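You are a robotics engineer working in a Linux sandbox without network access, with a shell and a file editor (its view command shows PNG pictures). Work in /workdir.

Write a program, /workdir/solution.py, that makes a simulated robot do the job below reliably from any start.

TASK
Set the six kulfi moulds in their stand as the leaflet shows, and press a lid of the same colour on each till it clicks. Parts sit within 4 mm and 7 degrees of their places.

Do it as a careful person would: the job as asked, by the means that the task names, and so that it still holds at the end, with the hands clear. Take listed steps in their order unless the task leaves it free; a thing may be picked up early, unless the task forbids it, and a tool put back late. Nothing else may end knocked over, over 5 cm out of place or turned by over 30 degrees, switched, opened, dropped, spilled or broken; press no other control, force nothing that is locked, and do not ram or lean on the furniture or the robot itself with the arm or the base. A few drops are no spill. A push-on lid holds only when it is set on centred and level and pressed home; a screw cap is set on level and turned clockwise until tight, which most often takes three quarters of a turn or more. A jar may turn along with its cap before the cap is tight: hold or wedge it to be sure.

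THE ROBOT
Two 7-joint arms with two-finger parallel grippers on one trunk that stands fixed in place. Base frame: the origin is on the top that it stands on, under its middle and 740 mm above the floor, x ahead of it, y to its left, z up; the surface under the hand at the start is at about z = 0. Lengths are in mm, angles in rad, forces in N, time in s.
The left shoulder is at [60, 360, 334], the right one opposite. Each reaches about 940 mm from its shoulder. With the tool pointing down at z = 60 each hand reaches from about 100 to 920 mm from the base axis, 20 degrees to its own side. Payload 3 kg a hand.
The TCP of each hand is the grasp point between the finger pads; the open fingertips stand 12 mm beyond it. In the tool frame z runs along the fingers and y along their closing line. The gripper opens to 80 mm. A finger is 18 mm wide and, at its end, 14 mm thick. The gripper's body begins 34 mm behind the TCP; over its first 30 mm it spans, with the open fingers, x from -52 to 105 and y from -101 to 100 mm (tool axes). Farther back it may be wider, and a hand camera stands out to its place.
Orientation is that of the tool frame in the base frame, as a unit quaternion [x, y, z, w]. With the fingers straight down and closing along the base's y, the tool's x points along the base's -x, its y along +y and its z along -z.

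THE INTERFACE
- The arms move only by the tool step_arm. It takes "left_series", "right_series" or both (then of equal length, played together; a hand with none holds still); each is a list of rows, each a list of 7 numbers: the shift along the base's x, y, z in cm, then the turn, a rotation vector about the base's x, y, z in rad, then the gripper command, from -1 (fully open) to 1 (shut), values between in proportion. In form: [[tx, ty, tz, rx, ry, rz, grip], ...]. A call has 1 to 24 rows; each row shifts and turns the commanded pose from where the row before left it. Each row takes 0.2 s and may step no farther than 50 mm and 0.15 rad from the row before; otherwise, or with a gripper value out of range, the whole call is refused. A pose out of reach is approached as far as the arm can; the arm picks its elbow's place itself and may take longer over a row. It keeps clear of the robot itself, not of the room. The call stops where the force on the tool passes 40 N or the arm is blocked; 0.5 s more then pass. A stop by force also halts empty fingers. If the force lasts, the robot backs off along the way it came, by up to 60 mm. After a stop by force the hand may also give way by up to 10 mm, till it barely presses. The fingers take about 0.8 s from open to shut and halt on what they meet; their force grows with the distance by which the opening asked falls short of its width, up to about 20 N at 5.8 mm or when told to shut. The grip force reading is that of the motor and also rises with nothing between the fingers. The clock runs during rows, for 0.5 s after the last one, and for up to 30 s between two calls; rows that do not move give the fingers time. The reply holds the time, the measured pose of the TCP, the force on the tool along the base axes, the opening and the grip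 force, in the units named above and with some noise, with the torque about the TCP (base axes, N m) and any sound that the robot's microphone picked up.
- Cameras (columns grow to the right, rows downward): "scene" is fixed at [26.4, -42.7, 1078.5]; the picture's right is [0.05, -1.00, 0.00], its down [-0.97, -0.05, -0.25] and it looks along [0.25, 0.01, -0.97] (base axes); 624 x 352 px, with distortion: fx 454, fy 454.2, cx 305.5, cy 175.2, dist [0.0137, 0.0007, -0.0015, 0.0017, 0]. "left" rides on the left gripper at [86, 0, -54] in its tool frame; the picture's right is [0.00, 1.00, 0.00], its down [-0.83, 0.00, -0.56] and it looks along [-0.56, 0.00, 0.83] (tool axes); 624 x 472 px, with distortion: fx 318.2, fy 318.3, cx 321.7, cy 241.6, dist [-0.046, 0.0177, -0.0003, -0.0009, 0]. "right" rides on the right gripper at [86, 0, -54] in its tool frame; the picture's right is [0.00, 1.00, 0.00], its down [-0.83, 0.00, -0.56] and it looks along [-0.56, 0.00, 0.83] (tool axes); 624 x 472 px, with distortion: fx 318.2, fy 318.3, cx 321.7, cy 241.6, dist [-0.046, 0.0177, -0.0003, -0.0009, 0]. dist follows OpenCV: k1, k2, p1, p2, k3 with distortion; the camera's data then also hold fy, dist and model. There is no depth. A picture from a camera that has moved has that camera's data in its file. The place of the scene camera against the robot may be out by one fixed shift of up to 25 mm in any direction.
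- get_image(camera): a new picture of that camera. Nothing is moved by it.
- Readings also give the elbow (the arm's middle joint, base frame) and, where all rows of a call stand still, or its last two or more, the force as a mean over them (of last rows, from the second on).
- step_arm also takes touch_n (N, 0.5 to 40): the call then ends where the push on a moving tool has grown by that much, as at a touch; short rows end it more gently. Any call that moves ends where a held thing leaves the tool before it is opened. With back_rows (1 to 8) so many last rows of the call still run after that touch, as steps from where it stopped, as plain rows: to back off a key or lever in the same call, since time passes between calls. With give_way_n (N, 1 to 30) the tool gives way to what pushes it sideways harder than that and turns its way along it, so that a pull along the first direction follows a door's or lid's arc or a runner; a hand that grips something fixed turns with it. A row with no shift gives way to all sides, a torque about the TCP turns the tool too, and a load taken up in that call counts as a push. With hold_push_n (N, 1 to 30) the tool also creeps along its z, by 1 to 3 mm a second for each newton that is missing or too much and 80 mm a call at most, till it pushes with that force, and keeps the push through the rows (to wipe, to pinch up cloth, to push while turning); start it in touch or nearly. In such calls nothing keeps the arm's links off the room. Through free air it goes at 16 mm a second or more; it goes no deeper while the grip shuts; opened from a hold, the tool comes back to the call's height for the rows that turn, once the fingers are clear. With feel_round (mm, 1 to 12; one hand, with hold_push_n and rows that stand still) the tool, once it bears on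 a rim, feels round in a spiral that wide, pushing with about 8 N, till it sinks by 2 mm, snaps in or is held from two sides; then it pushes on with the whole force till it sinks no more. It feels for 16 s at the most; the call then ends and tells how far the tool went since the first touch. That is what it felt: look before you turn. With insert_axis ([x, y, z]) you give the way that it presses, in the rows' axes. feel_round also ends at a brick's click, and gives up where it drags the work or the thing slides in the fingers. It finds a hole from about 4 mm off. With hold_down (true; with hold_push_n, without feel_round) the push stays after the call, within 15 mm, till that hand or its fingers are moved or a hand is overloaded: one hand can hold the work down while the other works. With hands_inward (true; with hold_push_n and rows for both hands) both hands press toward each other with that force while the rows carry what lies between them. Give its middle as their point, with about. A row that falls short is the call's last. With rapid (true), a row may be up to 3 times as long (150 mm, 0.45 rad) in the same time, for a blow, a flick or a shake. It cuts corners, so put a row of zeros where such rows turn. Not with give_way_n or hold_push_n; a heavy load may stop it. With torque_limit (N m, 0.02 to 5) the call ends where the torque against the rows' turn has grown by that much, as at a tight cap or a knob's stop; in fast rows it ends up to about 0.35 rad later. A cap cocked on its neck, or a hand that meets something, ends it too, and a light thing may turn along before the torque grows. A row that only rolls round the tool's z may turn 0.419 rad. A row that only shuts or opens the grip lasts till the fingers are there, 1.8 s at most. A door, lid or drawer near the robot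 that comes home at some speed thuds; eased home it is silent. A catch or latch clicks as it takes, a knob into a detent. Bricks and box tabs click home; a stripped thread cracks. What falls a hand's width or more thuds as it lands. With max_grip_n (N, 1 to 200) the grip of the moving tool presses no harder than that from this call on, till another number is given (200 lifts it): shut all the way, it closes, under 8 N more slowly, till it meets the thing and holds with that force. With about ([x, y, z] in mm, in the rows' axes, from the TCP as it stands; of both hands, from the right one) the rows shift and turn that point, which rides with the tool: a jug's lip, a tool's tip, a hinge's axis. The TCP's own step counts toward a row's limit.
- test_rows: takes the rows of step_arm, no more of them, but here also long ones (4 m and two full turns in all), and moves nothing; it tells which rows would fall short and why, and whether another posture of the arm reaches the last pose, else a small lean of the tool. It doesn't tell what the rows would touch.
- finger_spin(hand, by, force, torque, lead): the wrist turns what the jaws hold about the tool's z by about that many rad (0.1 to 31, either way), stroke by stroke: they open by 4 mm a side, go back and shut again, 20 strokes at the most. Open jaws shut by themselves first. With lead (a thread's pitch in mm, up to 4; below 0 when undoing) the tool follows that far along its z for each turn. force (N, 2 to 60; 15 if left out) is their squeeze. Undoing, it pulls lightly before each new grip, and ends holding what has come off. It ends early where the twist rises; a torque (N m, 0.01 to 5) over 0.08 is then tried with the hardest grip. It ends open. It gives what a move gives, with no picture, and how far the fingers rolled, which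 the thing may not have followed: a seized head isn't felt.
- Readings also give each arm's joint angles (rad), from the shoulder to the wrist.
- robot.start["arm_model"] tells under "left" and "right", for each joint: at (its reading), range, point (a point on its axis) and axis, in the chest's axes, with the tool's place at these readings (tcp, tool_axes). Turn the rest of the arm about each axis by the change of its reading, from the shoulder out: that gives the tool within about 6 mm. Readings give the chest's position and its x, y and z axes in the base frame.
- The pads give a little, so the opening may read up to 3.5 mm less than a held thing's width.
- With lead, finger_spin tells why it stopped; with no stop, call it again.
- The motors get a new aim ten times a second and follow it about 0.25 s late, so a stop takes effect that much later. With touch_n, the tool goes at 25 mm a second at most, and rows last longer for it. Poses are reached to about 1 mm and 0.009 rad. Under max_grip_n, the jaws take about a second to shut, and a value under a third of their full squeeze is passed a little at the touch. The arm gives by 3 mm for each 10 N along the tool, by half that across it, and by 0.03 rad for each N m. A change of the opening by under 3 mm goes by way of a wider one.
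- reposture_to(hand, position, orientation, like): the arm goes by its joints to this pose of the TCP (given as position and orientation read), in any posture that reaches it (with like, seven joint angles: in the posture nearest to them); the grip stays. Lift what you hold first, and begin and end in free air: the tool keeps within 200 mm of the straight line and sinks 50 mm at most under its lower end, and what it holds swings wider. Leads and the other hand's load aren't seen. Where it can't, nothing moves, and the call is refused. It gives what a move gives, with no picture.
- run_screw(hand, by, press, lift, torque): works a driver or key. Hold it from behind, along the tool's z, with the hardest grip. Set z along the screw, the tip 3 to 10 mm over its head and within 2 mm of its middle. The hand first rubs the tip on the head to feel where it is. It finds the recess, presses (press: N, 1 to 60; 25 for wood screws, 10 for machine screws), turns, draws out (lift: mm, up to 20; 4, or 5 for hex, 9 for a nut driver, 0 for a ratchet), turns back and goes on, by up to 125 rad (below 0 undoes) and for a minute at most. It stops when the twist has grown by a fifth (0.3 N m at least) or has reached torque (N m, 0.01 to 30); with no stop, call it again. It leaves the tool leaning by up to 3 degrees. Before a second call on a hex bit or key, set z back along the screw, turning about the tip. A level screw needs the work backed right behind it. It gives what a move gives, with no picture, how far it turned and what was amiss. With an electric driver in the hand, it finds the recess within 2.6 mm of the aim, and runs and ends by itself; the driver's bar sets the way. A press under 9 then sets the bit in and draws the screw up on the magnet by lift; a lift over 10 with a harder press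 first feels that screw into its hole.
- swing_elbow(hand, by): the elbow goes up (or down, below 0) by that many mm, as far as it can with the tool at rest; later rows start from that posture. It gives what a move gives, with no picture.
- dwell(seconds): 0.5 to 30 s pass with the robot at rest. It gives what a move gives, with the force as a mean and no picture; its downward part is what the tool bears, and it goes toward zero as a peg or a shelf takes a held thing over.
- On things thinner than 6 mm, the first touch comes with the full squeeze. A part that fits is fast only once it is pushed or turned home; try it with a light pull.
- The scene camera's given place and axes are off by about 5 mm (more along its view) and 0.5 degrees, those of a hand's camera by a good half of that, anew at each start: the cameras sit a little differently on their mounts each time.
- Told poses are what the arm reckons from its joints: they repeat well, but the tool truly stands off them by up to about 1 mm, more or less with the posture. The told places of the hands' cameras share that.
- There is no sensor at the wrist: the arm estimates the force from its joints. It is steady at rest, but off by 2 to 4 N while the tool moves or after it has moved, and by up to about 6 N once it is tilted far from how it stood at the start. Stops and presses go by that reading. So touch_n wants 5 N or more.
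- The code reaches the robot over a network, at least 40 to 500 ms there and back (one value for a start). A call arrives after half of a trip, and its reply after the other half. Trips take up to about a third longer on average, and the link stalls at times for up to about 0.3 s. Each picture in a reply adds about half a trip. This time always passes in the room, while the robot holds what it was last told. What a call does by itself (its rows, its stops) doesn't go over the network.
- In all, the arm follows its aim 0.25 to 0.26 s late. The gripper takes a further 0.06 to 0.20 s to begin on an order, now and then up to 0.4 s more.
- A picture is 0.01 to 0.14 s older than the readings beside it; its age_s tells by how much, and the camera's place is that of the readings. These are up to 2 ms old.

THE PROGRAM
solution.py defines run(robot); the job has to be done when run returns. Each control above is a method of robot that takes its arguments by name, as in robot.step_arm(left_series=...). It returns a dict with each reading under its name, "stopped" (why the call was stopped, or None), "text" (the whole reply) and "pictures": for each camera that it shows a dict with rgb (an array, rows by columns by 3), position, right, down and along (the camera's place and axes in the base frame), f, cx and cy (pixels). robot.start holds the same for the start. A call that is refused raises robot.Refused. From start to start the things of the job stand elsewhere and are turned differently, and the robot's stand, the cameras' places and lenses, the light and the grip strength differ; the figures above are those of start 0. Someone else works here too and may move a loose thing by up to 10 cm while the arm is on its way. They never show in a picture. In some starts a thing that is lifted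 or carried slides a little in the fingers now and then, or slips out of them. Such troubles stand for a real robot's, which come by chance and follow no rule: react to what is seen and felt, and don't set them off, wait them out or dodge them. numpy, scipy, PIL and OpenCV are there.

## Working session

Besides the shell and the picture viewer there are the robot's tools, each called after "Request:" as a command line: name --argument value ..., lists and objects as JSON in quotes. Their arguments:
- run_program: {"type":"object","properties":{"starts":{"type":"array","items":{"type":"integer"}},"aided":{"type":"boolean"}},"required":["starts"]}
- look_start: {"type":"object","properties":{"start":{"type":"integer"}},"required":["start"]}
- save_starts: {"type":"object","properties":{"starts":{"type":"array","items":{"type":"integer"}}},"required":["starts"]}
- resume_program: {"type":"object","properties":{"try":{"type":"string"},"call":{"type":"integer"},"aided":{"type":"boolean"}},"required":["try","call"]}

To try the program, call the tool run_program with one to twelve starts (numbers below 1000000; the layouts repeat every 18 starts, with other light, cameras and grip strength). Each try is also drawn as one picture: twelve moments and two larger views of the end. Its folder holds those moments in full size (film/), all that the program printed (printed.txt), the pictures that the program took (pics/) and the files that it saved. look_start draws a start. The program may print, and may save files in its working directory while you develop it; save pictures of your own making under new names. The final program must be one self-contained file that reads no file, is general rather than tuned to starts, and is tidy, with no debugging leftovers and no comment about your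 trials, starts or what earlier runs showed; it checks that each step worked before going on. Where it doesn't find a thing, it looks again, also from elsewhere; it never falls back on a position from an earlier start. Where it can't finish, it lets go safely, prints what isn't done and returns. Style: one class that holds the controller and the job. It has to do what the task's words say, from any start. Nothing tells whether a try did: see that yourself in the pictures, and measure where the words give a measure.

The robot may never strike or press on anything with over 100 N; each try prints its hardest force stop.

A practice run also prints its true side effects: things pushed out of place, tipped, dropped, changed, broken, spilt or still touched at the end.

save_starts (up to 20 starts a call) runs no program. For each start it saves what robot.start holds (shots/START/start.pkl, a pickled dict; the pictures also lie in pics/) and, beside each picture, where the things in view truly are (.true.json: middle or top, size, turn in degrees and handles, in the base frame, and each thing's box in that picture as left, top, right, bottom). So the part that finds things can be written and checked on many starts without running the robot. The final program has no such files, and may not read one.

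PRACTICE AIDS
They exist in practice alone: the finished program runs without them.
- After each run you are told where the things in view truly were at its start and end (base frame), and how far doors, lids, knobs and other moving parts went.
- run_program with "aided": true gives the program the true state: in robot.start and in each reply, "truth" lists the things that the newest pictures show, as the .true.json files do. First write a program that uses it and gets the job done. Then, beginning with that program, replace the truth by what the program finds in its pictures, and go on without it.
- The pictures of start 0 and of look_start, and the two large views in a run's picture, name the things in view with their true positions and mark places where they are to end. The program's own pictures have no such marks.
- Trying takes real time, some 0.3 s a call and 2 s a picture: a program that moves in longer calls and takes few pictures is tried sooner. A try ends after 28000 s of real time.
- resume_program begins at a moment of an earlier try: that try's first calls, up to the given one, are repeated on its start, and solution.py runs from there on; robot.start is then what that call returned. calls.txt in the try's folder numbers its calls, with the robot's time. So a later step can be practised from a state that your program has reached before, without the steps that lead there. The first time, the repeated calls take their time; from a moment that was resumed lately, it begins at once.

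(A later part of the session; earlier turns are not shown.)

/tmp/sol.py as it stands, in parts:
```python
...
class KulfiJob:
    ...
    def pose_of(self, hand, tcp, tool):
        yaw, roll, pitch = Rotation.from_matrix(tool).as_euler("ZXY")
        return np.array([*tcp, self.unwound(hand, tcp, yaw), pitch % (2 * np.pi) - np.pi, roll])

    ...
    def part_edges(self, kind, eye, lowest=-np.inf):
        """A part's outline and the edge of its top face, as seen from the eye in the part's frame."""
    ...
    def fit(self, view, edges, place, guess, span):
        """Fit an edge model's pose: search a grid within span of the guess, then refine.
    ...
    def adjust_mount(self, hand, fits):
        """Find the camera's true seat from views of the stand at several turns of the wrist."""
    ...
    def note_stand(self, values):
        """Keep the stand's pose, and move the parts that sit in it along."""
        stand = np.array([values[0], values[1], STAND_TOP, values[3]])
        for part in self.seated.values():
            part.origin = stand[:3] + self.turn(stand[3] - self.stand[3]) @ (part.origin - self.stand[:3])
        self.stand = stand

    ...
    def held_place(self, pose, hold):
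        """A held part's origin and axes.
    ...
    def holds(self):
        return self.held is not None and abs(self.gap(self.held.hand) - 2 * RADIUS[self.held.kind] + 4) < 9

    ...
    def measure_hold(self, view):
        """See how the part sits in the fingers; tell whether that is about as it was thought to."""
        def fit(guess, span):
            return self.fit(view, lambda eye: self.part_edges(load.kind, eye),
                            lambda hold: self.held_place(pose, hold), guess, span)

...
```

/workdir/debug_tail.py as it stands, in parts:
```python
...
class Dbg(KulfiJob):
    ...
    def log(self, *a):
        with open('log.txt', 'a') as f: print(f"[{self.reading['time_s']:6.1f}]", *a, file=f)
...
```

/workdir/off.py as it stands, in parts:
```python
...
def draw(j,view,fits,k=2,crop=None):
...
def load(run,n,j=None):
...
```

View /workdir/v/a.png

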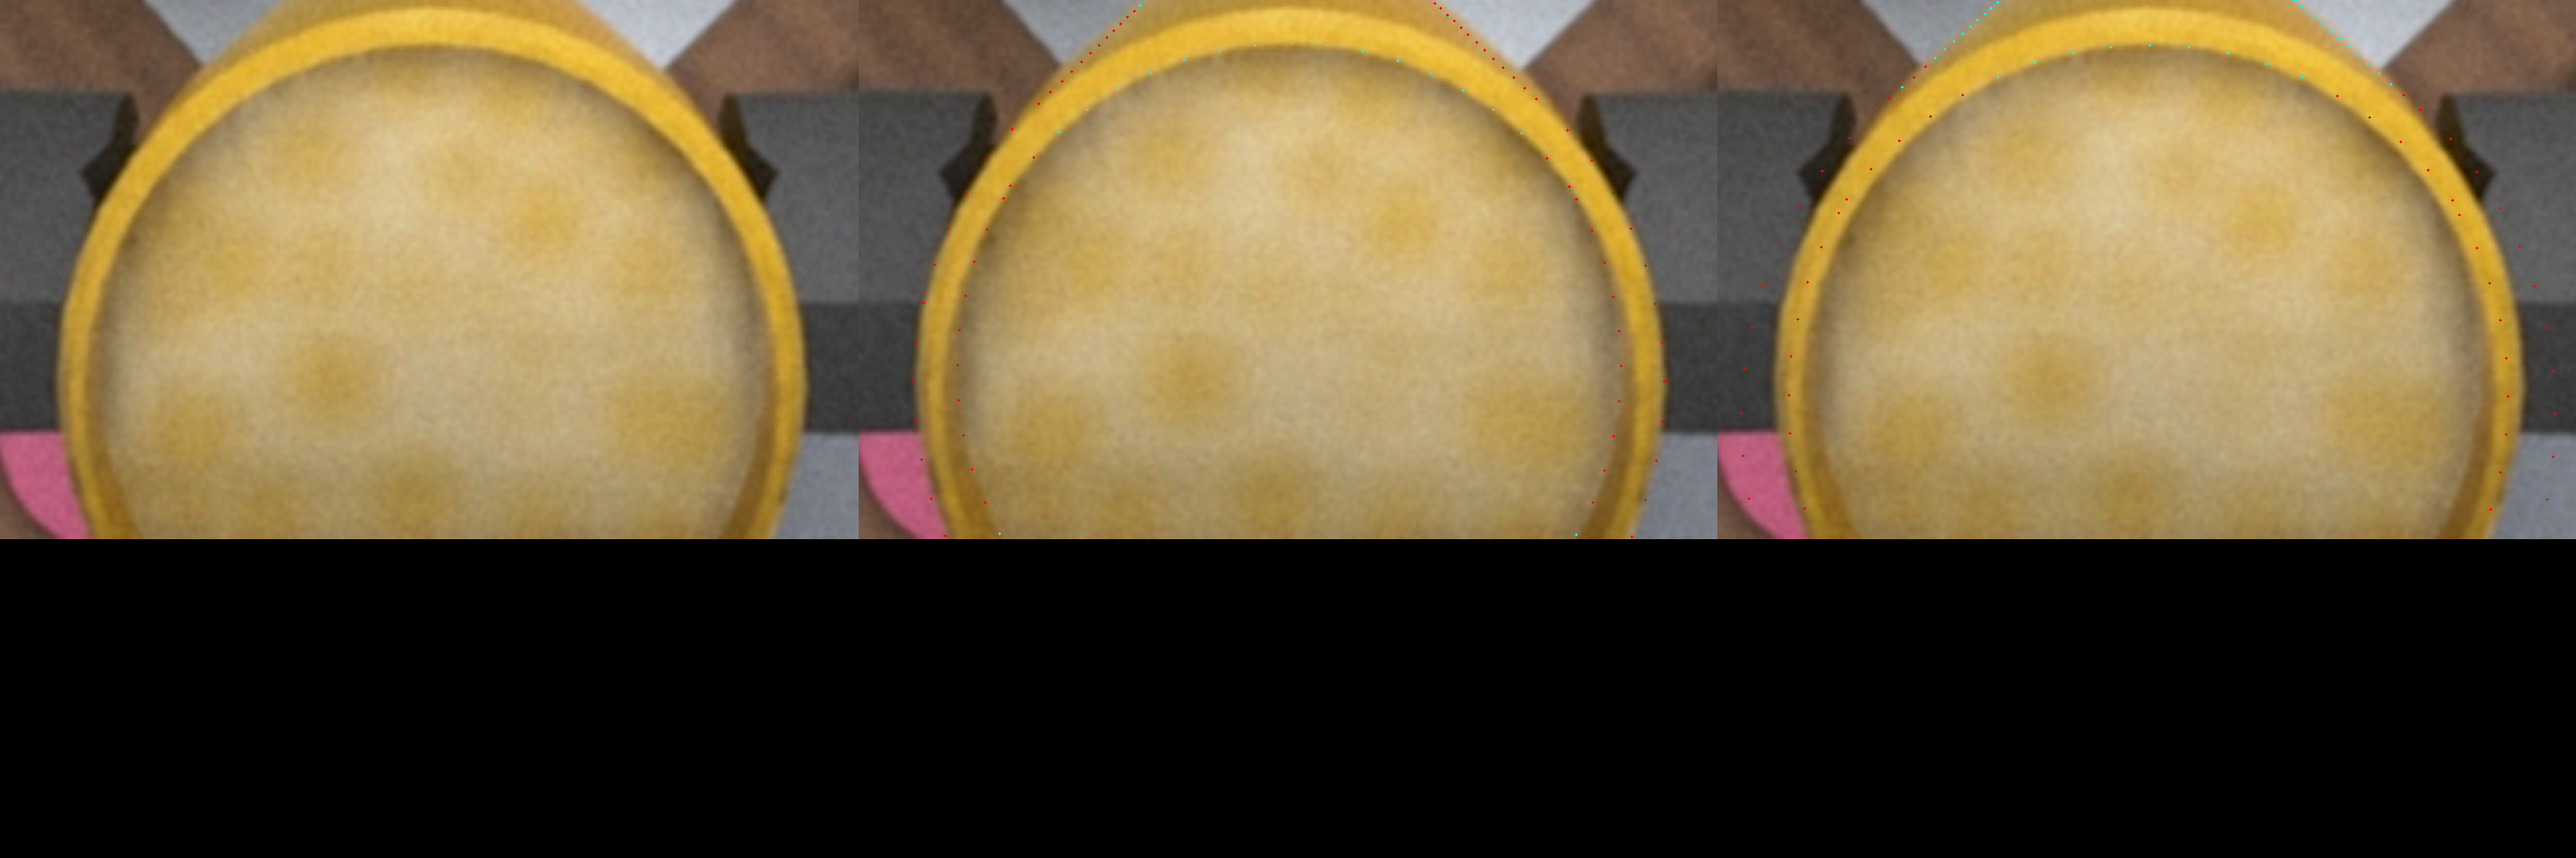

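```bash
cd /workdir && cat > t51.py <<'EOF'
from off import *
import sys,re,os
from multiprocessing import Pool
def work(a):
    run,n=a
    j,v=load(run,n)
    ld=j.held
    if not ld or ld.hand!=v.hand or not j.holds(): return None
    h0=ld.hold.copy(); out=[]
    for mode in (0,1):
        ld.hold=h0.copy(); ld.misses=0
        if mode: v.clear=np.ones_like(v.clear)
        try: j.measure_hold(v); ok=1
        except j.Setback: ok=0
        pose=j.pose_of(v.hand,v.tcp,v.tool)
        f=j.fit(v,lambda eye:j.part_edges(ld.kind,eye),lambda hold:j.held_place(pose,hold),ld.hold,(1.5, 0.7, 1.5, 0.02, 0.01))
        out.append((ld.hold.copy(),f.support,f.seen,ok))
    return run,n,ld.kind,ld.colour,h0,out
jobs=[]
for r in sorted(glob.glob('runs/01[56]_*')):
    L=open(r+'/log.txt').read().split('\n')
    for a,b in zip(L,L[1:]):
        m=re.search(r'look (\d+)',a)
        if m: last=int(m.group(1))
        if ' hold [' in b: jobs.append((os.path.basename(r),last))
print(len(jobs))
with Pool(8) as p: R=[r for r in p.map(work,jobs) if r]
pickle.dump(R,open('/tmp/holds.pkl','wb'))
for run,n,kind,col,h0,((a,sa,na,oa),(b,sb,nb,ob)) in R:
    if np.abs(a-b)[:3].max()>0.7 or abs(a[3]-b[3])>0.02 or not oa or not ob or sb<0.5: print(run,n,kind,col,h0,'|',a,'%.2f %.2f'%(sa,na),oa,'|',b,'%.2f %.2f'%(sb,nb),ob)
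EOF
nproc; time python t51.py
```

```text
2
266
015_start1 106 lid green [ 0.74 -0.   -1.1   0.65  0.  ] | [ 1.16  0.01 -3.63  0.65  0.  ] 0.55 0.61 1 | [ 1.14  0.04 -4.49  0.66  0.  ] 0.64 0.89 1
015_start13 61 mould pink [-0.52  0.   12.1  -0.    0.  ] | [ 0.16 -0.11 11.81  0.   -0.  ] 0.83 0.69 1 | [-0.65 -0.09 12.21 -0.   -0.  ] 0.70 1.00 1
015_start13 69 mould yellow [-0.38 -0.   13.    0.    0.  ] | [ 0.91  0.06 12.15  0.01 -0.  ] 0.70 0.67 1 | [-0.14 -0.18 13.1   0.02 -0.  ] 0.63 1.00 1
015_start16 17 mould pink [ 0.02 -0.   12.45 -0.    0.  ] | [ 1.13 -0.34 11.94 -0.    0.  ] 0.70 0.68 1 | [ 0.3  -0.39 12.44  0.   -0.  ] 0.71 0.96 1
015_start16 25 mould yellow [ 0.46  0.   11.7   0.35  0.  ] | [-1.3  -0.43 11.69  0.38 -0.  ] 0.85 0.56 1 | [ 0.15 -0.43 12.19  0.36 -0.  ] 0.74 0.86 1
015_start16 53 mould yellow [-0.7  -0.   14.1  -1.74  0.  ] | [ 4.96  0.1  15.3  -1.84  0.01] 0.58 0.64 1 | [-0.81 -0.64 14.08 -1.73 -0.  ] 0.65 0.86 1
015_start16 54 mould yellow [ 4.96  0.1  15.3  -1.84  0.01] | [ 4.87 -0.01 15.37 -1.84  0.01] 0.63 0.61 1 | [-0.83 -0.64 14.07 -1.73 -0.  ] 0.61 0.86 1
015_start9 165 lid green [-4.92 -0.   -5.06  0.34  0.  ] | [-0.77 -0.07 -2.4   0.11 -0.01] 0.61 0.61 1 | [-1.54  0.96 -1.49  0.1   0.  ] 0.45 1.00 1
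015_start9 184 lid green [-0.16 -0.    2.    0.01  0.  ] | [-0.16 -0.    2.    0.01  0.  ] 0.32 0.61 0 | [-0.16 -0.    2.    0.01  0.  ] 0.30 1.00 0
016_start30 17 mould pink [ 0.1 -0.  13.1  0.   0. ] | [ 1.41 -0.   12.43  0.    0.  ] 0.76 0.71 1 | [ 0.4   0.03 13.04  0.    0.  ] 0.68 1.00 1
016_start32 25 mould yellow [ 1.19  0.   10.85  0.01  0.  ] | [2.29 0.12 9.87 0.02 0.  ] 0.70 0.71 1 | [ 1.37  0.15 10.72  0.02  0.  ] 0.79 1.00 1
016_start33 68 lid pink [0.45 0.09 0.44 0.34 0.  ] | [-0.46  0.13 -0.89  0.44  0.  ] 0.66 0.69 1 | [0.44 0.06 0.59 0.34 0.  ] 0.62 1.00 1
016_start34 40 mould pink [-0.06 -0.   12.61  0.21  0.  ] | [-0.6  -0.27 12.83  0.22  0.  ] 0.92 0.54 1 | [ 0.15 -0.26 12.52  0.21  0.  ] 0.72 0.87 1
016_start40 41 mould pink [-0.64  0.   13.15 -0.    0.  ] | [ 0.77 -0.26 12.37 -0.    0.01] 0.82 0.70 1 | [ 0.01 -0.35 12.87  0.    0.  ] 0.73 1.00 1
016_start42 39 mould yellow [ 1.14 -0.   11.2   0.    0.  ] | [ 3.38 -0.52  9.59 -0.   -0.  ] 0.68 0.58 1 | [ 1.47 -0.3  11.08  0.01  0.  ] 0.70 0.81 1
016_start42 61 mould green [ 1.14  0.   11.6   0.34  0.  ] | [-1.14 -0.04 15.36  0.36 -0.  ] 0.89 0.41 1 | [ 0.46 -0.   12.44  0.35 -0.  ] 0.71 0.75 1
016_start42 69 mould yellow [ 1.14  0.   11.4   0.65  0.  ] | [-0.25  0.09 18.01  0.66 -0.  ] 0.92 0.44 1 | [ 1.02  0.12 11.85  0.65 -0.  ] 0.76 0.76 1
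016_start42 70 mould yellow [-0.25  0.09 18.01  0.66 -0.  ] | [-0.27  0.08 18.2   0.66 -0.  ] 0.94 0.44 1 | [ 1.01  0.15 11.85  0.65 -0.  ] 0.75 0.76 1
016_start42 79 mould yellow [-0.27  0.08 18.2   0.66 -0.  ] | [-0.24  0.11 18.32  0.66 -0.  ] 0.94 0.44 1 | [ 1.07  0.15 11.9   0.65 -0.  ] 0.78 0.75 1
016_start42 88 mould yellow [-0.24  0.11 18.32  0.66 -0.  ] | [-0.14  0.15 18.19  0.66 -0.01] 0.94 0.44 1 | [ 1.13  0.17 11.89  0.65 -0.01] 0.79 0.75 1
016_start42 97 mould yellow [-0.14  0.15 18.19  0.66 -0.01] | [-0.12  0.17 18.35  0.66 -0.01] 0.93 0.44 1 | [ 1.19  0.2  11.95  0.65 -0.01] 0.77 0.75 1
016_start42 106 mould yellow [-0.12  0.17 18.35  0.66 -0.01] | [-0.03  0.18 18.28  0.67 -0.01] 0.91 0.44 1 | [ 1.25  0.2  11.92  0.65 -0.01] 0.81 0.74 1
016_start42 115 mould yellow [-0.03  0.18 18.28  0.67 -0.01] | [-0.01  0.2  18.56  0.67 -0.01] 0.92 0.44 1 | [ 1.31  0.22 12.04  0.66 -0.01] 0.78 0.74 1
016_start42 116 mould yellow [-0.01  0.2  18.56  0.67 -0.01] | [-0.19  0.23 19.41  0.67 -0.01] 0.90 0.44 1 | [ 0.25  0.55 17.01  0.67 -0.01] 0.68 0.72 1
016_start43 21 mould green [ 0.31  0.   12.46 -0.    0.  ] | [ 0.69  0.21 12.37  0.    0.  ] 0.90 0.71 1 | [-0.23  0.19 12.59  0.02  0.  ] 0.80 1.00 1
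real	1m11.910s
user	2m3.742s
sys	0m3.912s
```

```bash
cd /workdir && cat > t52.py <<'EOF'
from off import *
run='016_start42'
j,v=load(run,9)
vs=[v]+[load(run,n,j)[1] for n in (10,11)]
print(j.stand)
fits=[j.fit(v,j.stand_edges,j.level_place,j.stand,(10,10,4,.04)) for v in vs]
for f in fits: print(f.values,f.support,f.seen)
cv2.imwrite('v/a.png',np.hstack([draw(j,v,[f],1) for v,f in zip(vs,fits)]))
for sp in [(14,14,4,.04),(14,14,6,.03),(12,12,4,.04)]:
  print(sp,[ (f.values,round(f.support,2)) for f in [j.fit(v,j.stand_edges,j.level_place,j.stand,sp) for v in vs]])
EOF
python t52.py; grep -o "array(\[[^]]*\]), array(\[[^]]*\])\]$" runs/016_start*/log.txt | sort -u | grep -v "0., 0., 0."
```

```text
[ 355.83 -104.57   46.     -1.57]
[ 358.28 -101.13   56.11   -1.58] 0.89081776 0.9785714285714285
[359.   -98.82  56.04  -1.57] 0.8513745 0.9282178217821783
[ 361.99 -103.3    50.92   -1.57] 0.3805817 0.9542168674698795
(14, 14, 4, 0.04) [(array([ 361.76, -102.5 ,   51.88,   -1.58]), np.float32(0.43)), (array([359.14, -99.15,  55.76,  -1.57]), np.float32(0.74)), (array([361.79, -98.71,  56.19,  -1.58]), np.float32(0.88))]
(14, 14, 6, 0.03) [(array([ 358.27, -101.12,   56.13,   -1.58]), np.float32(0.89)), (array([358.99, -98.75,  55.97,  -1.57]), np.float32(0.9)), (array([361.79, -98.71,  56.2 ,  -1.58]), np.float32(0.89))]
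(12, 12, 4, 0.04) [(array([ 361.25, -102.28,   52.48,   -1.58]), np.float32(0.45)), (array([359.02, -98.89,  56.  ,  -1.57]), np.float32(0.83)), (array([ 361.98, -103.22,   51.03,   -1.57]), np.float32(0.38))]
runs/016_start30/log.txt:array([ 4.58, -1.27,  0.25, -0.32,  5.5 ,  0.21]), array([-8.43,  0.93,  4.3 ,  0.24,  1.16, -0.07])]
runs/016_start31/log.txt:array([-1.35,  1.27,  2.48, -3.11,  0.89,  0.12]), array([-3.79, -0.93, -0.34, -2.86,  3.67,  0.07])]
runs/016_start32/log.txt:array([ 0.48,  3.33, -1.95,  0.35,  3.29, -0.21]), array([ 3.73, -0.42, -3.37,  0.27,  1.17,  0.04])]
runs/016_start33/log.txt:array([ 1.5 ,  0.81, -0.4 , -0.04,  1.2 , -0.06]), array([ 1.38, -1.62, -1.08, -1.04,  0.23, -0.07])]
runs/016_start34/log.txt:array([-2.57, -3.36,  5.12, -4.02,  2.44,  0.11]), array([ 0.46,  1.13,  1.67, -3.02, -3.56, -0.07])]
runs/016_start35/log.txt:array([-4.81,  0.56,  3.23, -5.14, -0.15,  0.07]), array([ 1.21, -0.31, -0.47, -4.66,  0.94, -0.05])]
runs/016_start40/log.txt:array([ 4.48,  2.02,  0.26, -1.31,  1.04,  0.02]), array([-2.49, -3.81,  3.09, -3.84,  6.55, -0.03])]
runs/016_start41/log.txt:array([ 2.23, -2.84, -5.14, -6.08, -3.17, -0.09]), array([-1.31,  1.1 ,  3.62,  3.56,  4.13,  0.16])]
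runs/016_start42/log.txt:array([-3.29, -0.43,  9.21, -0.33,  7.26, -4.96]), array([-1.93,  3.29, -1.25, -1.65, -2.3 , -0.07])]
runs/016_start43/log.txt:array([-7.47,  0.73,  7.9 ,  0.21,  1.76, -0.05]), array([-3.19, -2.94, -3.24, -1.06,  4.45,  0.08])]
```

```bash
cd /workdir && cat > t53.py <<'EOF'
from off import *
import os,re,copy
from multiprocessing import Pool
def cal(run,first,spans):
    j,v=load(run,first)
    vs=[v]+[load(run,n,j)[1] for n in (first+1,first+2)]
    hand=v.hand; j.mounts[hand].error=np.zeros(6); sup=[]
    for span in spans:
        fits=[(v,j.fit(v,j.stand_edges,j.level_place,j.stand,span)) for v in vs]
        sup.append(min(f.support for _,f in fits))
        (x,y,yaw),mis=j.adjust_mount(hand,fits); j.note_stand((x,y,46,yaw))
    return np.array(sup),mis,j.mounts[hand].error*[1,1,1,1e3,1e3,1e3],j.stand
def work(a):
    out=[]
    for spans in [((10,10,4,.04),(2,2,1,.01),(2,2,1,.01)),((10,10,10,.03),(3,3,3,.01),(2,2,1,.01))]:
        out.append('%s %s sup %s mis %.2f err %s st %s'%(*a,*cal(*a,spans)))
    return '\n'.join(out)
jobs=[]
for r in sorted(glob.glob('runs/016_*')):
    b=os.path.basename(r)
    if b.endswith('42'): jobs+=[(b,n) for n in (9,20,31,34)]
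    else: jobs+=[(b,9),(b,12)]
with Pool(2) as p: print('\n'.join(p.map(work,jobs)))
EOF
python t53.py
```

```text
016_start30 9 sup [0.87 0.87 0.87] mis 0.23 err [ 4.58 -1.27  0.25 -0.32  5.5   0.21] st [387.66   6.85  46.    -1.43]
016_start30 9 sup [0.87 0.87 0.87] mis 0.23 err [ 4.58 -1.27  0.25 -0.32  5.5   0.21] st [387.66   6.85  46.    -1.43]
016_start30 12 sup [0.9 0.9 0.9] mis 0.23 err [-8.43  0.93  4.3   0.24  1.16 -0.07] st [387.98   6.81  46.    -1.44]
016_start30 12 sup [0.9 0.9 0.9] mis 0.23 err [-8.43  0.93  4.3   0.24  1.16 -0.07] st [387.98   6.81  46.    -1.44]
016_start31 9 sup [0.89 0.89 0.88] mis 0.22 err [-1.35  1.27  2.48 -3.11  0.89  0.12] st [358.06  -6.64  46.    -1.67]
016_start31 9 sup [0.89 0.89 0.88] mis 0.22 err [-1.35  1.28  2.48 -3.11  0.88  0.12] st [358.06  -6.64  46.    -1.67]
016_start31 12 sup [0.87 0.88 0.87] mis 0.21 err [-3.79 -0.93 -0.34 -2.86  3.67  0.07] st [357.88  -5.96  46.    -1.67]
016_start31 12 sup [0.87 0.88 0.87] mis 0.21 err [-3.79 -0.93 -0.34 -2.87  3.68  0.07] st [357.88  -5.96  46.    -1.67]
016_start32 9 sup [0.9 0.9 0.9] mis 0.22 err [ 0.48  3.33 -1.95  0.35  3.29 -0.21] st [351.19 -82.72  46.    -0.02]
016_start32 9 sup [0.9 0.9 0.9] mis 0.22 err [ 0.48  3.33 -1.95  0.35  3.3  -0.21] st [351.19 -82.72  46.    -0.02]
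016_start32 12 sup [0.91 0.91 0.91] mis 0.23 err [ 3.73 -0.42 -3.37  0.27  1.17  0.04] st [351.79 -82.72  46.    -0.03]
016_start32 12 sup [0.91 0.9  0.91] mis 0.23 err [ 3.73 -0.42 -3.37  0.26  1.17  0.04] st [351.79 -82.72  46.    -0.03]
016_start33 9 sup [0.87 0.87 0.87] mis 0.20 err [ 1.5   0.81 -0.4  -0.04  1.2  -0.06] st [372.61 -94.3   46.    -1.72]
016_start33 9 sup [0.87 0.87 0.87] mis 0.20 err [ 1.5   0.81 -0.4  -0.04  1.21 -0.06] st [372.61 -94.3   46.    -1.72]
016_start33 12 sup [0.88 0.88 0.88] mis 0.24 err [ 1.38 -1.62 -1.08 -1.04  0.23 -0.07] st [372.58 -94.47  46.    -1.72]
016_start33 12 sup [0.88 0.88 0.88] mis 0.24 err [ 1.38 -1.62 -1.08 -1.05  0.23 -0.07] st [372.58 -94.47  46.    -1.72]
016_start34 9 sup [0.9  0.91 0.91] mis 0.24 err [-2.57 -3.36  5.12 -4.02  2.44  0.11] st [283.94  89.53  46.    -0.54]
016_start34 9 sup [0.9  0.91 0.91] mis 0.24 err [-2.57 -3.36  5.12 -4.02  2.45  0.11] st [283.94  89.53  46.    -0.54]
016_start34 12 sup [0.85 0.86 0.86] mis 0.25 err [ 0.46  1.13  1.67 -3.02 -3.56 -0.07] st [283.9   88.73  46.    -0.55]
016_start34 12 sup [0.85 0.86 0.86] mis 0.25 err [ 0.46  1.13  1.67 -3.01 -3.55 -0.07] st [283.9   88.73  46.    -0.55]
016_start35 9 sup [0.88 0.87 0.87] mis 0.23 err [-4.81  0.56  3.23 -5.14 -0.15  0.07] st [380.17 -28.9   46.    -1.56]
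016_start35 9 sup [0.88 0.87 0.87] mis 0.23 err [-4.81  0.56  3.23 -5.14 -0.16  0.07] st [380.17 -28.9   46.    -1.56]
016_start35 12 sup [0.9 0.9 0.9] mis 0.23 err [ 1.21 -0.31 -0.47 -4.66  0.94 -0.05] st [380.71 -28.92  46.    -1.55]
016_start35 12 sup [0.9 0.9 0.9] mis 0.23 err [ 1.21 -0.31 -0.47 -4.66  0.94 -0.05] st [380.71 -28.92  46.    -1.55]
016_start40 9 sup [0.9 0.9 0.9] mis 0.21 err [ 4.48  2.02  0.26 -1.31  1.04  0.02] st [ 392.4  -102.49   46.     -1.52]
016_start40 9 sup [0.9 0.9 0.9] mis 0.21 err [ 4.48  2.02  0.26 -1.31  1.05  0.02] st [ 392.4  -102.49   46.     -1.52]
016_start40 12 sup [0.9  0.89 0.88] mis 0.24 err [-2.49 -3.81  3.09 -3.84  6.55 -0.03] st [ 392.72 -101.97   46.     -1.52]
016_start40 12 sup [0.9  0.89 0.88] mis 0.24 err [-2.49 -3.81  3.09 -3.84  6.55 -0.03] st [ 392.72 -101.97   46.     -1.52]
016_start41 9 sup [0.87 0.88 0.88] mis 0.21 err [ 2.23 -2.84 -5.14 -6.08 -3.17 -0.09] st [ 373.07 -116.02   46.     -1.52]
016_start41 9 sup [0.88 0.88 0.88] mis 0.21 err [ 2.23 -2.84 -5.14 -6.08 -3.17 -0.09] st [ 373.07 -116.02   46.     -1.52]
016_start41 12 sup [0.89 0.89 0.88] mis 0.22 err [-1.31  1.1   3.62  3.56  4.13  0.16] st [ 374.   -116.93   46.     -1.53]
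016_start41 12 sup [0.89 0.89 0.89] mis 0.22 err [-1.31  1.1   3.62  3.56  4.13  0.16] st [ 374.   -116.93   46.     -1.53]
016_start42 9 sup [0.38 0.88 0.88] mis 0.26 err [-3.31 -0.11  9.39 -0.95  6.51 -0.03] st [ 360.1  -100.12   46.     -1.58]
016_start42 9 sup [0.89 0.88 0.87] mis 0.26 err [-3.3  -0.16  9.4  -1.17  6.45 -0.02] st [ 360.1  -100.12   46.     -1.58]
016_start42 20 sup [0.45 0.88 0.88] mis 0.24 err [-3.2  -0.25  9.35 -1.1   6.42  0.12] st [ 360.01 -100.07   46.     -1.58]
016_start42 20 sup [0.88 0.88 0.88] mis 0.24 err [-3.23 -0.22  9.33 -0.98  6.57  0.12] st [ 360.01 -100.07   46.     -1.58]
016_start42 31 sup [0.53 0.89 0.88] mis 0.25 err [-3.29 -0.43  9.21 -0.33  7.26 -4.96] st [360.05 -99.95  46.    -1.57]
016_start42 31 sup [0.89 0.89 0.88] mis 0.25 err [-3.23 -0.43  9.25 -0.35  6.99 -4.88] st [360.04 -99.95  46.    -1.57]
016_start42 34 sup [0.9  0.9  0.89] mis 0.22 err [-1.93  3.29 -1.25 -1.65 -2.3  -0.07] st [ 359.94 -100.     46.     -1.57]
016_start42 34 sup [0.9  0.9  0.89] mis 0.22 err [-1.93  3.29 -1.25 -1.65 -2.3  -0.07] st [ 359.94 -100.     46.     -1.57]
016_start43 9 sup [0.88 0.88 0.88] mis 0.23 err [-7.47  0.73  7.9   0.21  1.76 -0.05] st [264.45  11.13  46.    -0.14]
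016_start43 9 sup [0.88 0.88 0.88] mis 0.23 err [-7.47  0.74  7.9   0.22  1.76 -0.05] st [264.45  11.13  46.    -0.14]
016_start43 12 sup [0.86 0.88 0.88] mis 0.22 err [-3.19 -2.94 -3.24 -1.06  4.45  0.08] st [264.67  11.35  46.    -0.13]
016_start43 12 sup [0.86 0.88 0.88] mis 0.22 err [-3.19 -2.94 -3.24 -1.06  4.45  0.08] st [264.67  11.35  46.    -0.13]
```

```bash
cd /workdir && python - <<'EOF'
import pickle,numpy as np
np.set_printoptions(precision=2,suppress=True,linewidth=200)
R=pickle.load(open('/tmp/holds.pkl','rb'))
for kind in('mould','lid'):
  for m in (0,1):
    r=[x for x in R if x[2]==kind and x[0]!='016_start42']
    s=np.array([x[5][m][1] for x in r]); d=np.array([x[5][m][0]-x[4] for x in r])
    print(kind,m,len(r),'support pct',np.percentile(s,[0,2,10,50,90]),'median abs d',np.median(np.abs(d),0),'p95',np.percentile(np.abs(d),95,axis=0))
r=[x for x in R if x[2]=='lid']
d=np.array([x[5][1][0]-x[5][0][0] for x in r]); print(d.mean(0),d.std(0))
EOF
cat runs/016_start41/printed.txt | cut -c1-250; grep -n "force on the tool passed\|40 N\|passed" runs/016_start41/log.txt | cut -c1-300
```

```text
mould 0 103 support pct [0.58 0.65 0.71 0.8  0.9 ] median abs d [0.58 0.14 0.33 0.01 0.  ] p95 [1.77 0.5  0.85 0.01 0.01]
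mould 1 103 support pct [0.59 0.62 0.65 0.73 0.8 ] median abs d [0.38 0.15 0.21 0.01 0.  ] p95 [1.5  0.58 0.82 0.01 0.01]
lid 0 150 support pct [0.32 0.55 0.62 0.79 0.93] median abs d [0.1  0.04 0.11 0.   0.  ] p95 [0.49 0.17 0.76 0.01 0.  ]
lid 1 150 support pct [0.3  0.61 0.66 0.77 0.91] median abs d [0.08 0.04 0.1  0.   0.  ] p95 [0.48 0.17 0.7  0.01 0.  ]
[ 0.    0.01  0.01 -0.    0.  ] [0.12 0.09 0.17 0.01 0.  ]
At the lid of the front left hole: the right hand didn't arrive: stopped in row 7 (right hand): the force on the tool passed its limit at 40 N (the readings are from after the stop); the commanded pose is now the measured one.
At the lid of the front left hole: no loose pink lid is within reach.
At the lid of the front left hole: no loose pink lid is within reach.
At the lid of the front left hole: no loose pink lid is to be seen.
All six moulds are in the stand with their lids on.
real 1073 {'step_arm': 618.38, 'get_image': 159.22, 'test_rows': 106.61, 'reposture_to': 7.97} cpu 148 views 105
450:[ 452.4] send right 7 {'touch_n': 9} [ 214.7  -516.1    14.9    -1.16    0.42   -0.  ] F [-0.5, 0.3, -2.3] gap 68.4  stopped in row 7 (right hand): the force on the tool passed its limit at 40 N (the readings are from after the stop); the commanded pose is now the measured one
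```

```bash
cd /workdir && tail -n 150 runs/016_start41/log.txt | cut -c1-230 | grep -v "send .* {} .*gap 79.9\|look" | head -90
```

```text
[ 558.2]     sight lid pink [ 212.66 -511.98   16.3 ]  sup 0.49 score 0.49 seen 1.00
[ 558.2] draw_back
[ 560.5] send left 1 {} [389.9 419.3 350.4  -0.    0.6   0. ] F [2.2, 0.5, -0.5] gap 80.1  
[ 561.5] send right 1 {} [ 212.7  -511.1   119.6    -2.09    0.8    -0.  ] F [0.0, -1.4, -1.4] gap 78.3  
[ 563.0] send right 4 {} [ 211.8  -510.8   174.6    -2.09    0.8    -0.  ] F [-1.0, -2.0, -2.8] gap 78.3  
[ 567.2] send right 17 {} [ 389.8  -419.7   350.8     0.01    0.6     0.  ] F [-1.0, 2.0, -2.1] gap 78.3  
[ 569.0] send left 6 {} [434.7  239.3  350.3    0.     0.15  -0.  ] F [0.3, -0.2, -2.2] gap 80.1  
[ 571.5] send left 8 {} [405.5  -30.5  349.8   -0.     0.05   0.  ] F [2.6, 0.0, 1.1] gap 80.1  
[ 573.4] send left 5 {} [355.2  50.5 350.5   0.    0.5   0. ] F [-0.2, -1.5, -1.0] gap 80.1  
[ 575.8] send left 8 {} [344.5 329.3 349.4   0.    0.5   0. ] F [2.3, -1.2, -0.6] gap 80.1  
[ 577.5] send left 4 {} [390.4  420.9  350.2   -0.01   0.6   -0.  ] F [2.2, 0.3, -2.0] gap 80.1  
[ 579.3] send right 6 {} [ 435.   -240.2   349.8     0.      0.15    0.  ] F [0.1, -1.0, -0.9] gap 78.3  
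[ 581.7] send right 8 {} [404.5   30.1  349.6   -0.01   0.05  -0.01] F [-0.6, -0.8, -0.3] gap 78.3  
[ 583.6] send right 5 {} [355.4 -50.  350.6   0.    0.5   0. ] F [-0.2, 2.4, -0.2] gap 78.3  
[ 586.0] send right 8 {} [ 344.9 -330.4  349.5    0.     0.5    0. ] F [-1.0, 3.3, 0.1] gap 78.3  
[ 587.7] send right 4 {} [ 389.9 -420.   350.4   -0.     0.6   -0. ] F [-1.1, 3.7, 0.9] gap 78.3  
[ 587.7]     stand [ 373.46 -117.86   46.     -1.53]
[ 587.7]     fit_any_way<genexpr> lid pink [334.03 -28.23   4.82  -0.05  -0.  ] [333.99 -27.82  13.06] sup 0.23 score 0.20 seen 0.72
[ 587.7]     fit_any_way<genexpr> lid pink [334.14 -27.47   4.79   0.02   0.06] [337.82 -27.62  12.17] sup 0.23 score 0.22 seen 0.72
[ 587.7]     fit_any_way<genexpr> lid pink [338.34 -31.41   6.7    0.02  -0.02] [340.03 -28.84  14.35] sup 0.27 score 0.24 seen 0.70
[ 587.7]     fit_any_way<genexpr> lid pink [335.57 -31.39   7.19  -0.02  -0.02] [333.91 -28.81  14.85] sup 0.26 score 0.22 seen 0.70
[ 587.7]     fit_any_way<genexpr> lid pink [328.74 -29.8    6.64   0.12  -0.  ] [325.56 -28.8   14.19] sup 0.36 score 0.22 seen 0.66
[ 587.7]     fit_any_way<genexpr> lid pink [329.25 -22.51   1.71   0.05  -0.02] [327.39 -24.95   9.36] sup 0.38 score 0.15 seen 0.77
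[ 587.7]     fit_any_way<genexpr> lid pink [335.8  -24.38   1.84  -0.19  -0.03] [338.59 -26.13   9.41] sup 0.23 score 0.05 seen 0.79
[ 587.7]     fit_any_way<genexpr> lid pink [331.31 -31.35   6.77   0.03  -0.05] [337.49 -31.62  12.23] sup 0.26 score 0.09 seen 0.63
[ 587.7]     fit_any_way<genexpr> lid pink [335.77 -34.47   8.54  -0.03  -0.01] [340.82 -30.52  13.73] sup 0.29 score 0.29 seen 0.63
[ 587.7]     fit_any_way<genexpr> lid pink [335.22 -30.67   5.53  -0.03   0.04] [337.02 -24.25  10.4 ] sup 0.24 score 0.21 seen 0.72
[ 587.7]     fit_any_way<genexpr> lid pink [333.7  -30.53   6.24   0.05   0.01] [332.11 -24.22  11.31] sup 0.25 score 0.22 seen 0.72
[ 587.7]     fit_any_way<genexpr> lid pink [335.47 -34.75   8.64   0.01  -0.05] [330.52 -31.01  14.08] sup 0.29 score 0.29 seen 0.61
[ 587.7]     fit_any_way<genexpr> lid pink [340.53 -33.23   7.35   0.04  -0.03] [334.24 -32.88  12.68] sup 0.25 score 0.08 seen 0.60
[ 587.7]     fit_any_way<genexpr> lid pink [341.49 -24.39   1.62   0.04  -0.11] [336.57 -27.54   7.44] sup 0.24 score 0.10 seen 0.81
[ 587.7]     fit_any_way<genexpr> lid pink [337.79 -23.09   1.5   -0.18   0.05] [337.18 -29.85   6.18] sup 0.50 score 0.50 seen 0.82
[ 587.7]     fit_any_way<genexpr> lid pink [338.25 -23.31   2.56   0.17  -0.03] [338.81 -29.66   7.79] sup 0.47 score 0.47 seen 0.79
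[ 587.7]     fit_any_way<genexpr> lid pink [329.59 -21.49   2.12  -0.01  -0.14] [334.2  -24.76   8.13] sup 0.30 score 0.07 seen 0.86
[ 587.7]     fit_any_way<genexpr> lid None [339.41 -30.06   5.7   -0.1   -0.02] [347.62 -29.23   5.9 ] sup 0.22 score 0.00 seen 0.50
[ 587.7]     fit_any_way<genexpr> lid None [342.18 -34.93   8.09   0.04  -0.04] [349.93 -32.12   8.45] sup 0.26 score 0.00 seen 0.59
[ 587.7]     fit_any_way<genexpr> lid pink [332.64 -20.12  -0.25   0.05   0.1 ] [338.71 -14.58  -1.03] sup 0.19 score 0.14 seen 0.82
[ 587.7]     fit_any_way<genexpr> lid pink [340.63 -28.36   5.    -0.14   0.15] [342.64 -20.45   3.8 ] sup 0.33 score 0.01 seen 0.77
[ 587.7]     fit_any_way<genexpr> lid None [328.84 -28.56   6.02  -0.1    0.06] [328.05 -20.36   5.54] sup 0.37 score 0.00 seen 0.75
[ 587.7]     fit_any_way<genexpr> lid pink [332.56 -28.97   4.72   0.04   0.16] [329.75 -21.32   3.44] sup 0.32 score 0.31 seen 0.78
[ 587.7]     fit_any_way<genexpr> lid pink [331.69 -25.9    2.84   0.21   0.13] [327.22 -19.04   1.82] sup 0.27 score 0.18 seen 0.82
[ 587.7]     fit_any_way<genexpr> lid pink [334.82 -18.1   -1.67   0.11   0.07] [327.61 -14.12  -2.21] sup 0.19 score 0.10 seen 0.85
[ 587.7]     fit_any_way<genexpr> lid None [336.63 -30.52   6.07  -0.05   0.12] [328.45 -30.97   5.11] sup 0.22 score 0.00 seen 0.49
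[ 587.7]     fit_any_way<genexpr> lid None [341.66 -33.16   7.35   0.06   0.05] [333.89 -35.89   6.97] sup 0.20 score 0.00 seen 0.61
[ 587.7]     fit_any_way<genexpr> lid pink [331.9  -22.18   1.27  -0.14  -0.12] [327.   -28.74   2.3 ] sup 0.25 score 0.18 seen 0.79
[ 587.7]     fit_any_way<genexpr> lid None [338.44 -25.37   3.43  -0.03  -0.09] [335.51 -33.04   4.2 ] sup 0.32 score 0.00 seen 0.79
[ 587.7]     fit_any_way<genexpr> lid None [329.64 -28.92   5.63  -0.08  -0.08] [330.27 -37.12   6.33] sup 0.39 score 0.00 seen 0.74
[ 587.7]     fit_any_way<genexpr> lid pink [329.79 -26.09   2.72   0.1   -0.  ] [332.15 -34.     2.76] sup 0.32 score 0.26 seen 0.76
[ 587.7]     fit_any_way<genexpr> lid pink [338.53 -21.84  -0.87  -0.04  -0.16] [344.54 -27.33   0.46] sup 0.24 score 0.16 seen 0.84
[ 587.7]     fit_any_way<genexpr> lid pink [333.55 -22.65   1.61   0.13  -0.14] [340.64 -26.72   2.73] sup 0.16 score 0.08 seen 0.80
[ 587.7] survey 56 [] [array([ 359.83, -376.35,   13.19,   -1.58]), array([359.68, 175.01,  13.29,  -1.57])] [array([ 2.23, -2.84, -5.14, -6.08, -3.17, -0.09]), array([-1.31,  1.1 ,  3.62,  3.56,  4.13,  0.16])]
[ 587.7] ==== step (5, 'lid')
[ 587.7] draw_back
[ 604.8] send left 1 {} [390.3  420.6  350.4   -0.01   0.6   -0.  ] F [0.5, 0.0, -0.3] gap 80.1  
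[ 605.7] send right 1 {} [ 389.9  -420.    350.3    -0.      0.6    -0.01] F [-1.2, 2.9, 1.1] gap 78.3  
[ 607.1] send left 4 {} [480.4  329.7  350.2    0.     0.25  -0.  ] F [0.9, 0.0, -2.1] gap 80.1  
[ 609.6] send left 8 {} [449.7   60.6  349.8   -0.     0.15   0.  ] F [0.5, 0.1, 0.0] gap 80.1  
[ 611.5] send left 5 {} [400.4 139.9 350.6  -0.    0.6  -0. ] F [0.9, -0.7, 0.1] gap 80.1  
[ 614.1] send left 8 {} [389.6 420.7 350.   -0.    0.6   0. ] F [1.9, -2.3, -0.3] gap 80.1  
[ 615.8] send right 4 {} [ 479.5  -329.1   350.      0.      0.25    0.  ] F [-1.0, 0.2, -0.4] gap 78.3  
[ 618.4] send right 8 {} [450.3  -61.3  350.5   -0.     0.15  -0.  ] F [-1.0, -0.1, -0.1] gap 78.3  
[ 620.2] send right 5 {} [ 400.1 -140.   350.4   -0.     0.6    0. ] F [-0.6, 1.2, -1.0] gap 78.3  
[ 622.8] send right 8 {} [ 390.1 -420.4  349.1   -0.     0.6   -0. ] F [-1.5, 3.4, -0.4] gap 78.3  
[ 622.8]     stand [ 373.92 -117.57   46.     -1.53]
[ 622.8] survey 46 [('lid', 'pink', [213, -512, 16])] [array([ 360.15, -376.25,   13.2 ,   -1.58]), array([359.64, 174.73,  13.57,  -1.57])] [array([ 2.23, -2.84, -5.14, -6.08, -3.17, -0.09]), array([-1.31,  1.1 ,  3.62,  3.56,  4
[ 622.8] ==== step (5, 'lid')
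[ 643.9] send right 15 {} [ 212.1  -511.2   119.1    -1.91    0.65    0.  ] F [0.9, 0.1, -2.0] gap 68.4  
[ 643.9]     fetchsight lid pink [ 212.19 -511.53    9.7    -0.19    0.14] [ 213.3  -509.98   17.73] sup 0.48 score 0.48 seen 1.00
[ 643.9]     fetchsight lid pink [ 212.22 -511.5     9.88   -0.      0.  ] [ 213.36 -509.94   17.9 ] sup 0.49 score 0.49 seen 1.00
[ 643.9]     fit_any_way<genexpr> lid pink [ 212.74 -510.73   11.41   -0.09    0.05] [ 213.14 -510.01   19.61] sup 0.48 score 0.48 seen 1.00
[ 643.9]     fit_any_way<genexpr> lid pink [ 212.3  -512.73    8.02   -0.03   -0.08] [ 214.9  -512.47   15.84] sup 0.61 score 0.61 seen 1.00
[ 643.9]     fit_any_way<genexpr> lid pink [ 211.45 -511.84   15.74    0.03   -0.04] [ 213.12 -509.43   23.45] sup 0.45 score 0.45 seen 1.00
[ 643.9]     fit_any_way<genexpr> lid pink [ 212.05 -512.08    7.87    0.04   -0.  ] [ 210.72 -509.18   15.48] sup 0.56 score 0.56 seen 1.00
[ 643.9]     fit_any_way<genexpr> lid pink [ 211.29 -512.59    8.87   -0.01   -0.03] [ 208.35 -512.67   16.57] sup 0.64 score 0.64 seen 1.00
[ 643.9]     fit_any_way<genexpr> lid pink [ 211.6  -513.15    9.11    0.04   -0.06] [ 209.97 -515.35   16.9 ] sup 0.64 score 0.64 seen 1.00
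[ 643.9]     fit_any_way<genexpr> lid pink [ 212.48 -513.33    9.3     0.01   -0.04] [ 213.84 -515.92   17.01] sup 0.61 score 0.61 seen 1.00
[ 643.9]     fit_any_way<genexpr> lid pink [ 213.25 -512.25    9.42   -0.13   -0.35] [ 217.52 -511.22   16.4 ] sup 0.60 score 0.60 seen 1.00
[ 643.9]     fit_any_way<genexpr> lid pink [ 213.23 -511.47    9.4    -0.05   -0.22] [ 217.17 -508.12   15.83] sup 0.64 score 0.64 seen 1.00
[ 643.9]     fit_any_way<genexpr> lid pink [ 212.55 -511.23    8.51   -0.     -0.2 ] [ 214.19 -506.15   14.81] sup 0.59 score 0.59 seen 1.00
[ 643.9]     fit_any_way<genexpr> lid pink [ 211.89 -511.15    9.03    0.06   -0.24] [ 210.82 -506.2    15.54] sup 0.65 score 0.65 seen 1.00
[ 643.9]     fit_any_way<genexpr> lid pink [ 211.37 -511.76    8.83    0.11   -0.38] [ 208.61 -508.63   15.95] sup 0.63 score 0.63 seen 1.00
[ 643.9]     fit_any_way<genexpr> lid pink [ 211.23 -512.42    9.45    0.05   -0.47] [ 207.76 -512.05   16.93] sup 0.59 score 0.59 seen 1.00
[ 643.9]     fit_any_way<genexpr> lid pink [ 211.51 -512.71   10.32   -0.01   -0.41] [ 208.4  -515.06   17.59] sup 0.48 score 0.48 seen 1.00
[ 643.9]     fit_any_way<genexpr> lid pink [ 211.87 -513.29   10.03    0.01   -0.45] [ 210.7  -516.67   17.46] sup 0.53 score 0.53 seen 1.00
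[ 643.9]     fit_any_way<genexpr> lid pink [ 212.52 -513.3    10.08   -0.04   -0.48] [ 213.87 -516.43   17.6 ] sup 0.57 score 0.57 seen 1.00
[ 643.9]     fit_any_way<genexpr> lid pink [ 212.93 -513.02    9.98   -0.04   -0.45] [ 215.99 -514.83   17.43] sup 0.61 score 0.61 seen 1.00
[ 643.9]     fit_any_way<genexpr> lid pink [ 214.38 -512.59    7.43   -0.     -0.16] [ 222.53 -512.55    8.74] sup 0.24 score 0.24 seen 1.00
[ 643.9]     fit_any_way<genexpr> lid pink [ 214.16 -511.69    8.06   -0.04   -0.18] [ 221.53 -508.28    9.51] sup 0.25 score 0.25 seen 1.00
[ 643.9]     fit_any_way<genexpr> lid pink [ 213.5  -511.02    9.73   -0.03   -0.18] [ 219.07 -505.12   11.25] sup 0.27 score 0.27 seen 1.00
[ 643.9]     fit_any_way<genexpr> lid pink [ 212.83 -510.88    9.59   -0.     -0.17] [ 215.93 -503.36   10.97] sup 0.25 score 0.25 seen 1.00
```

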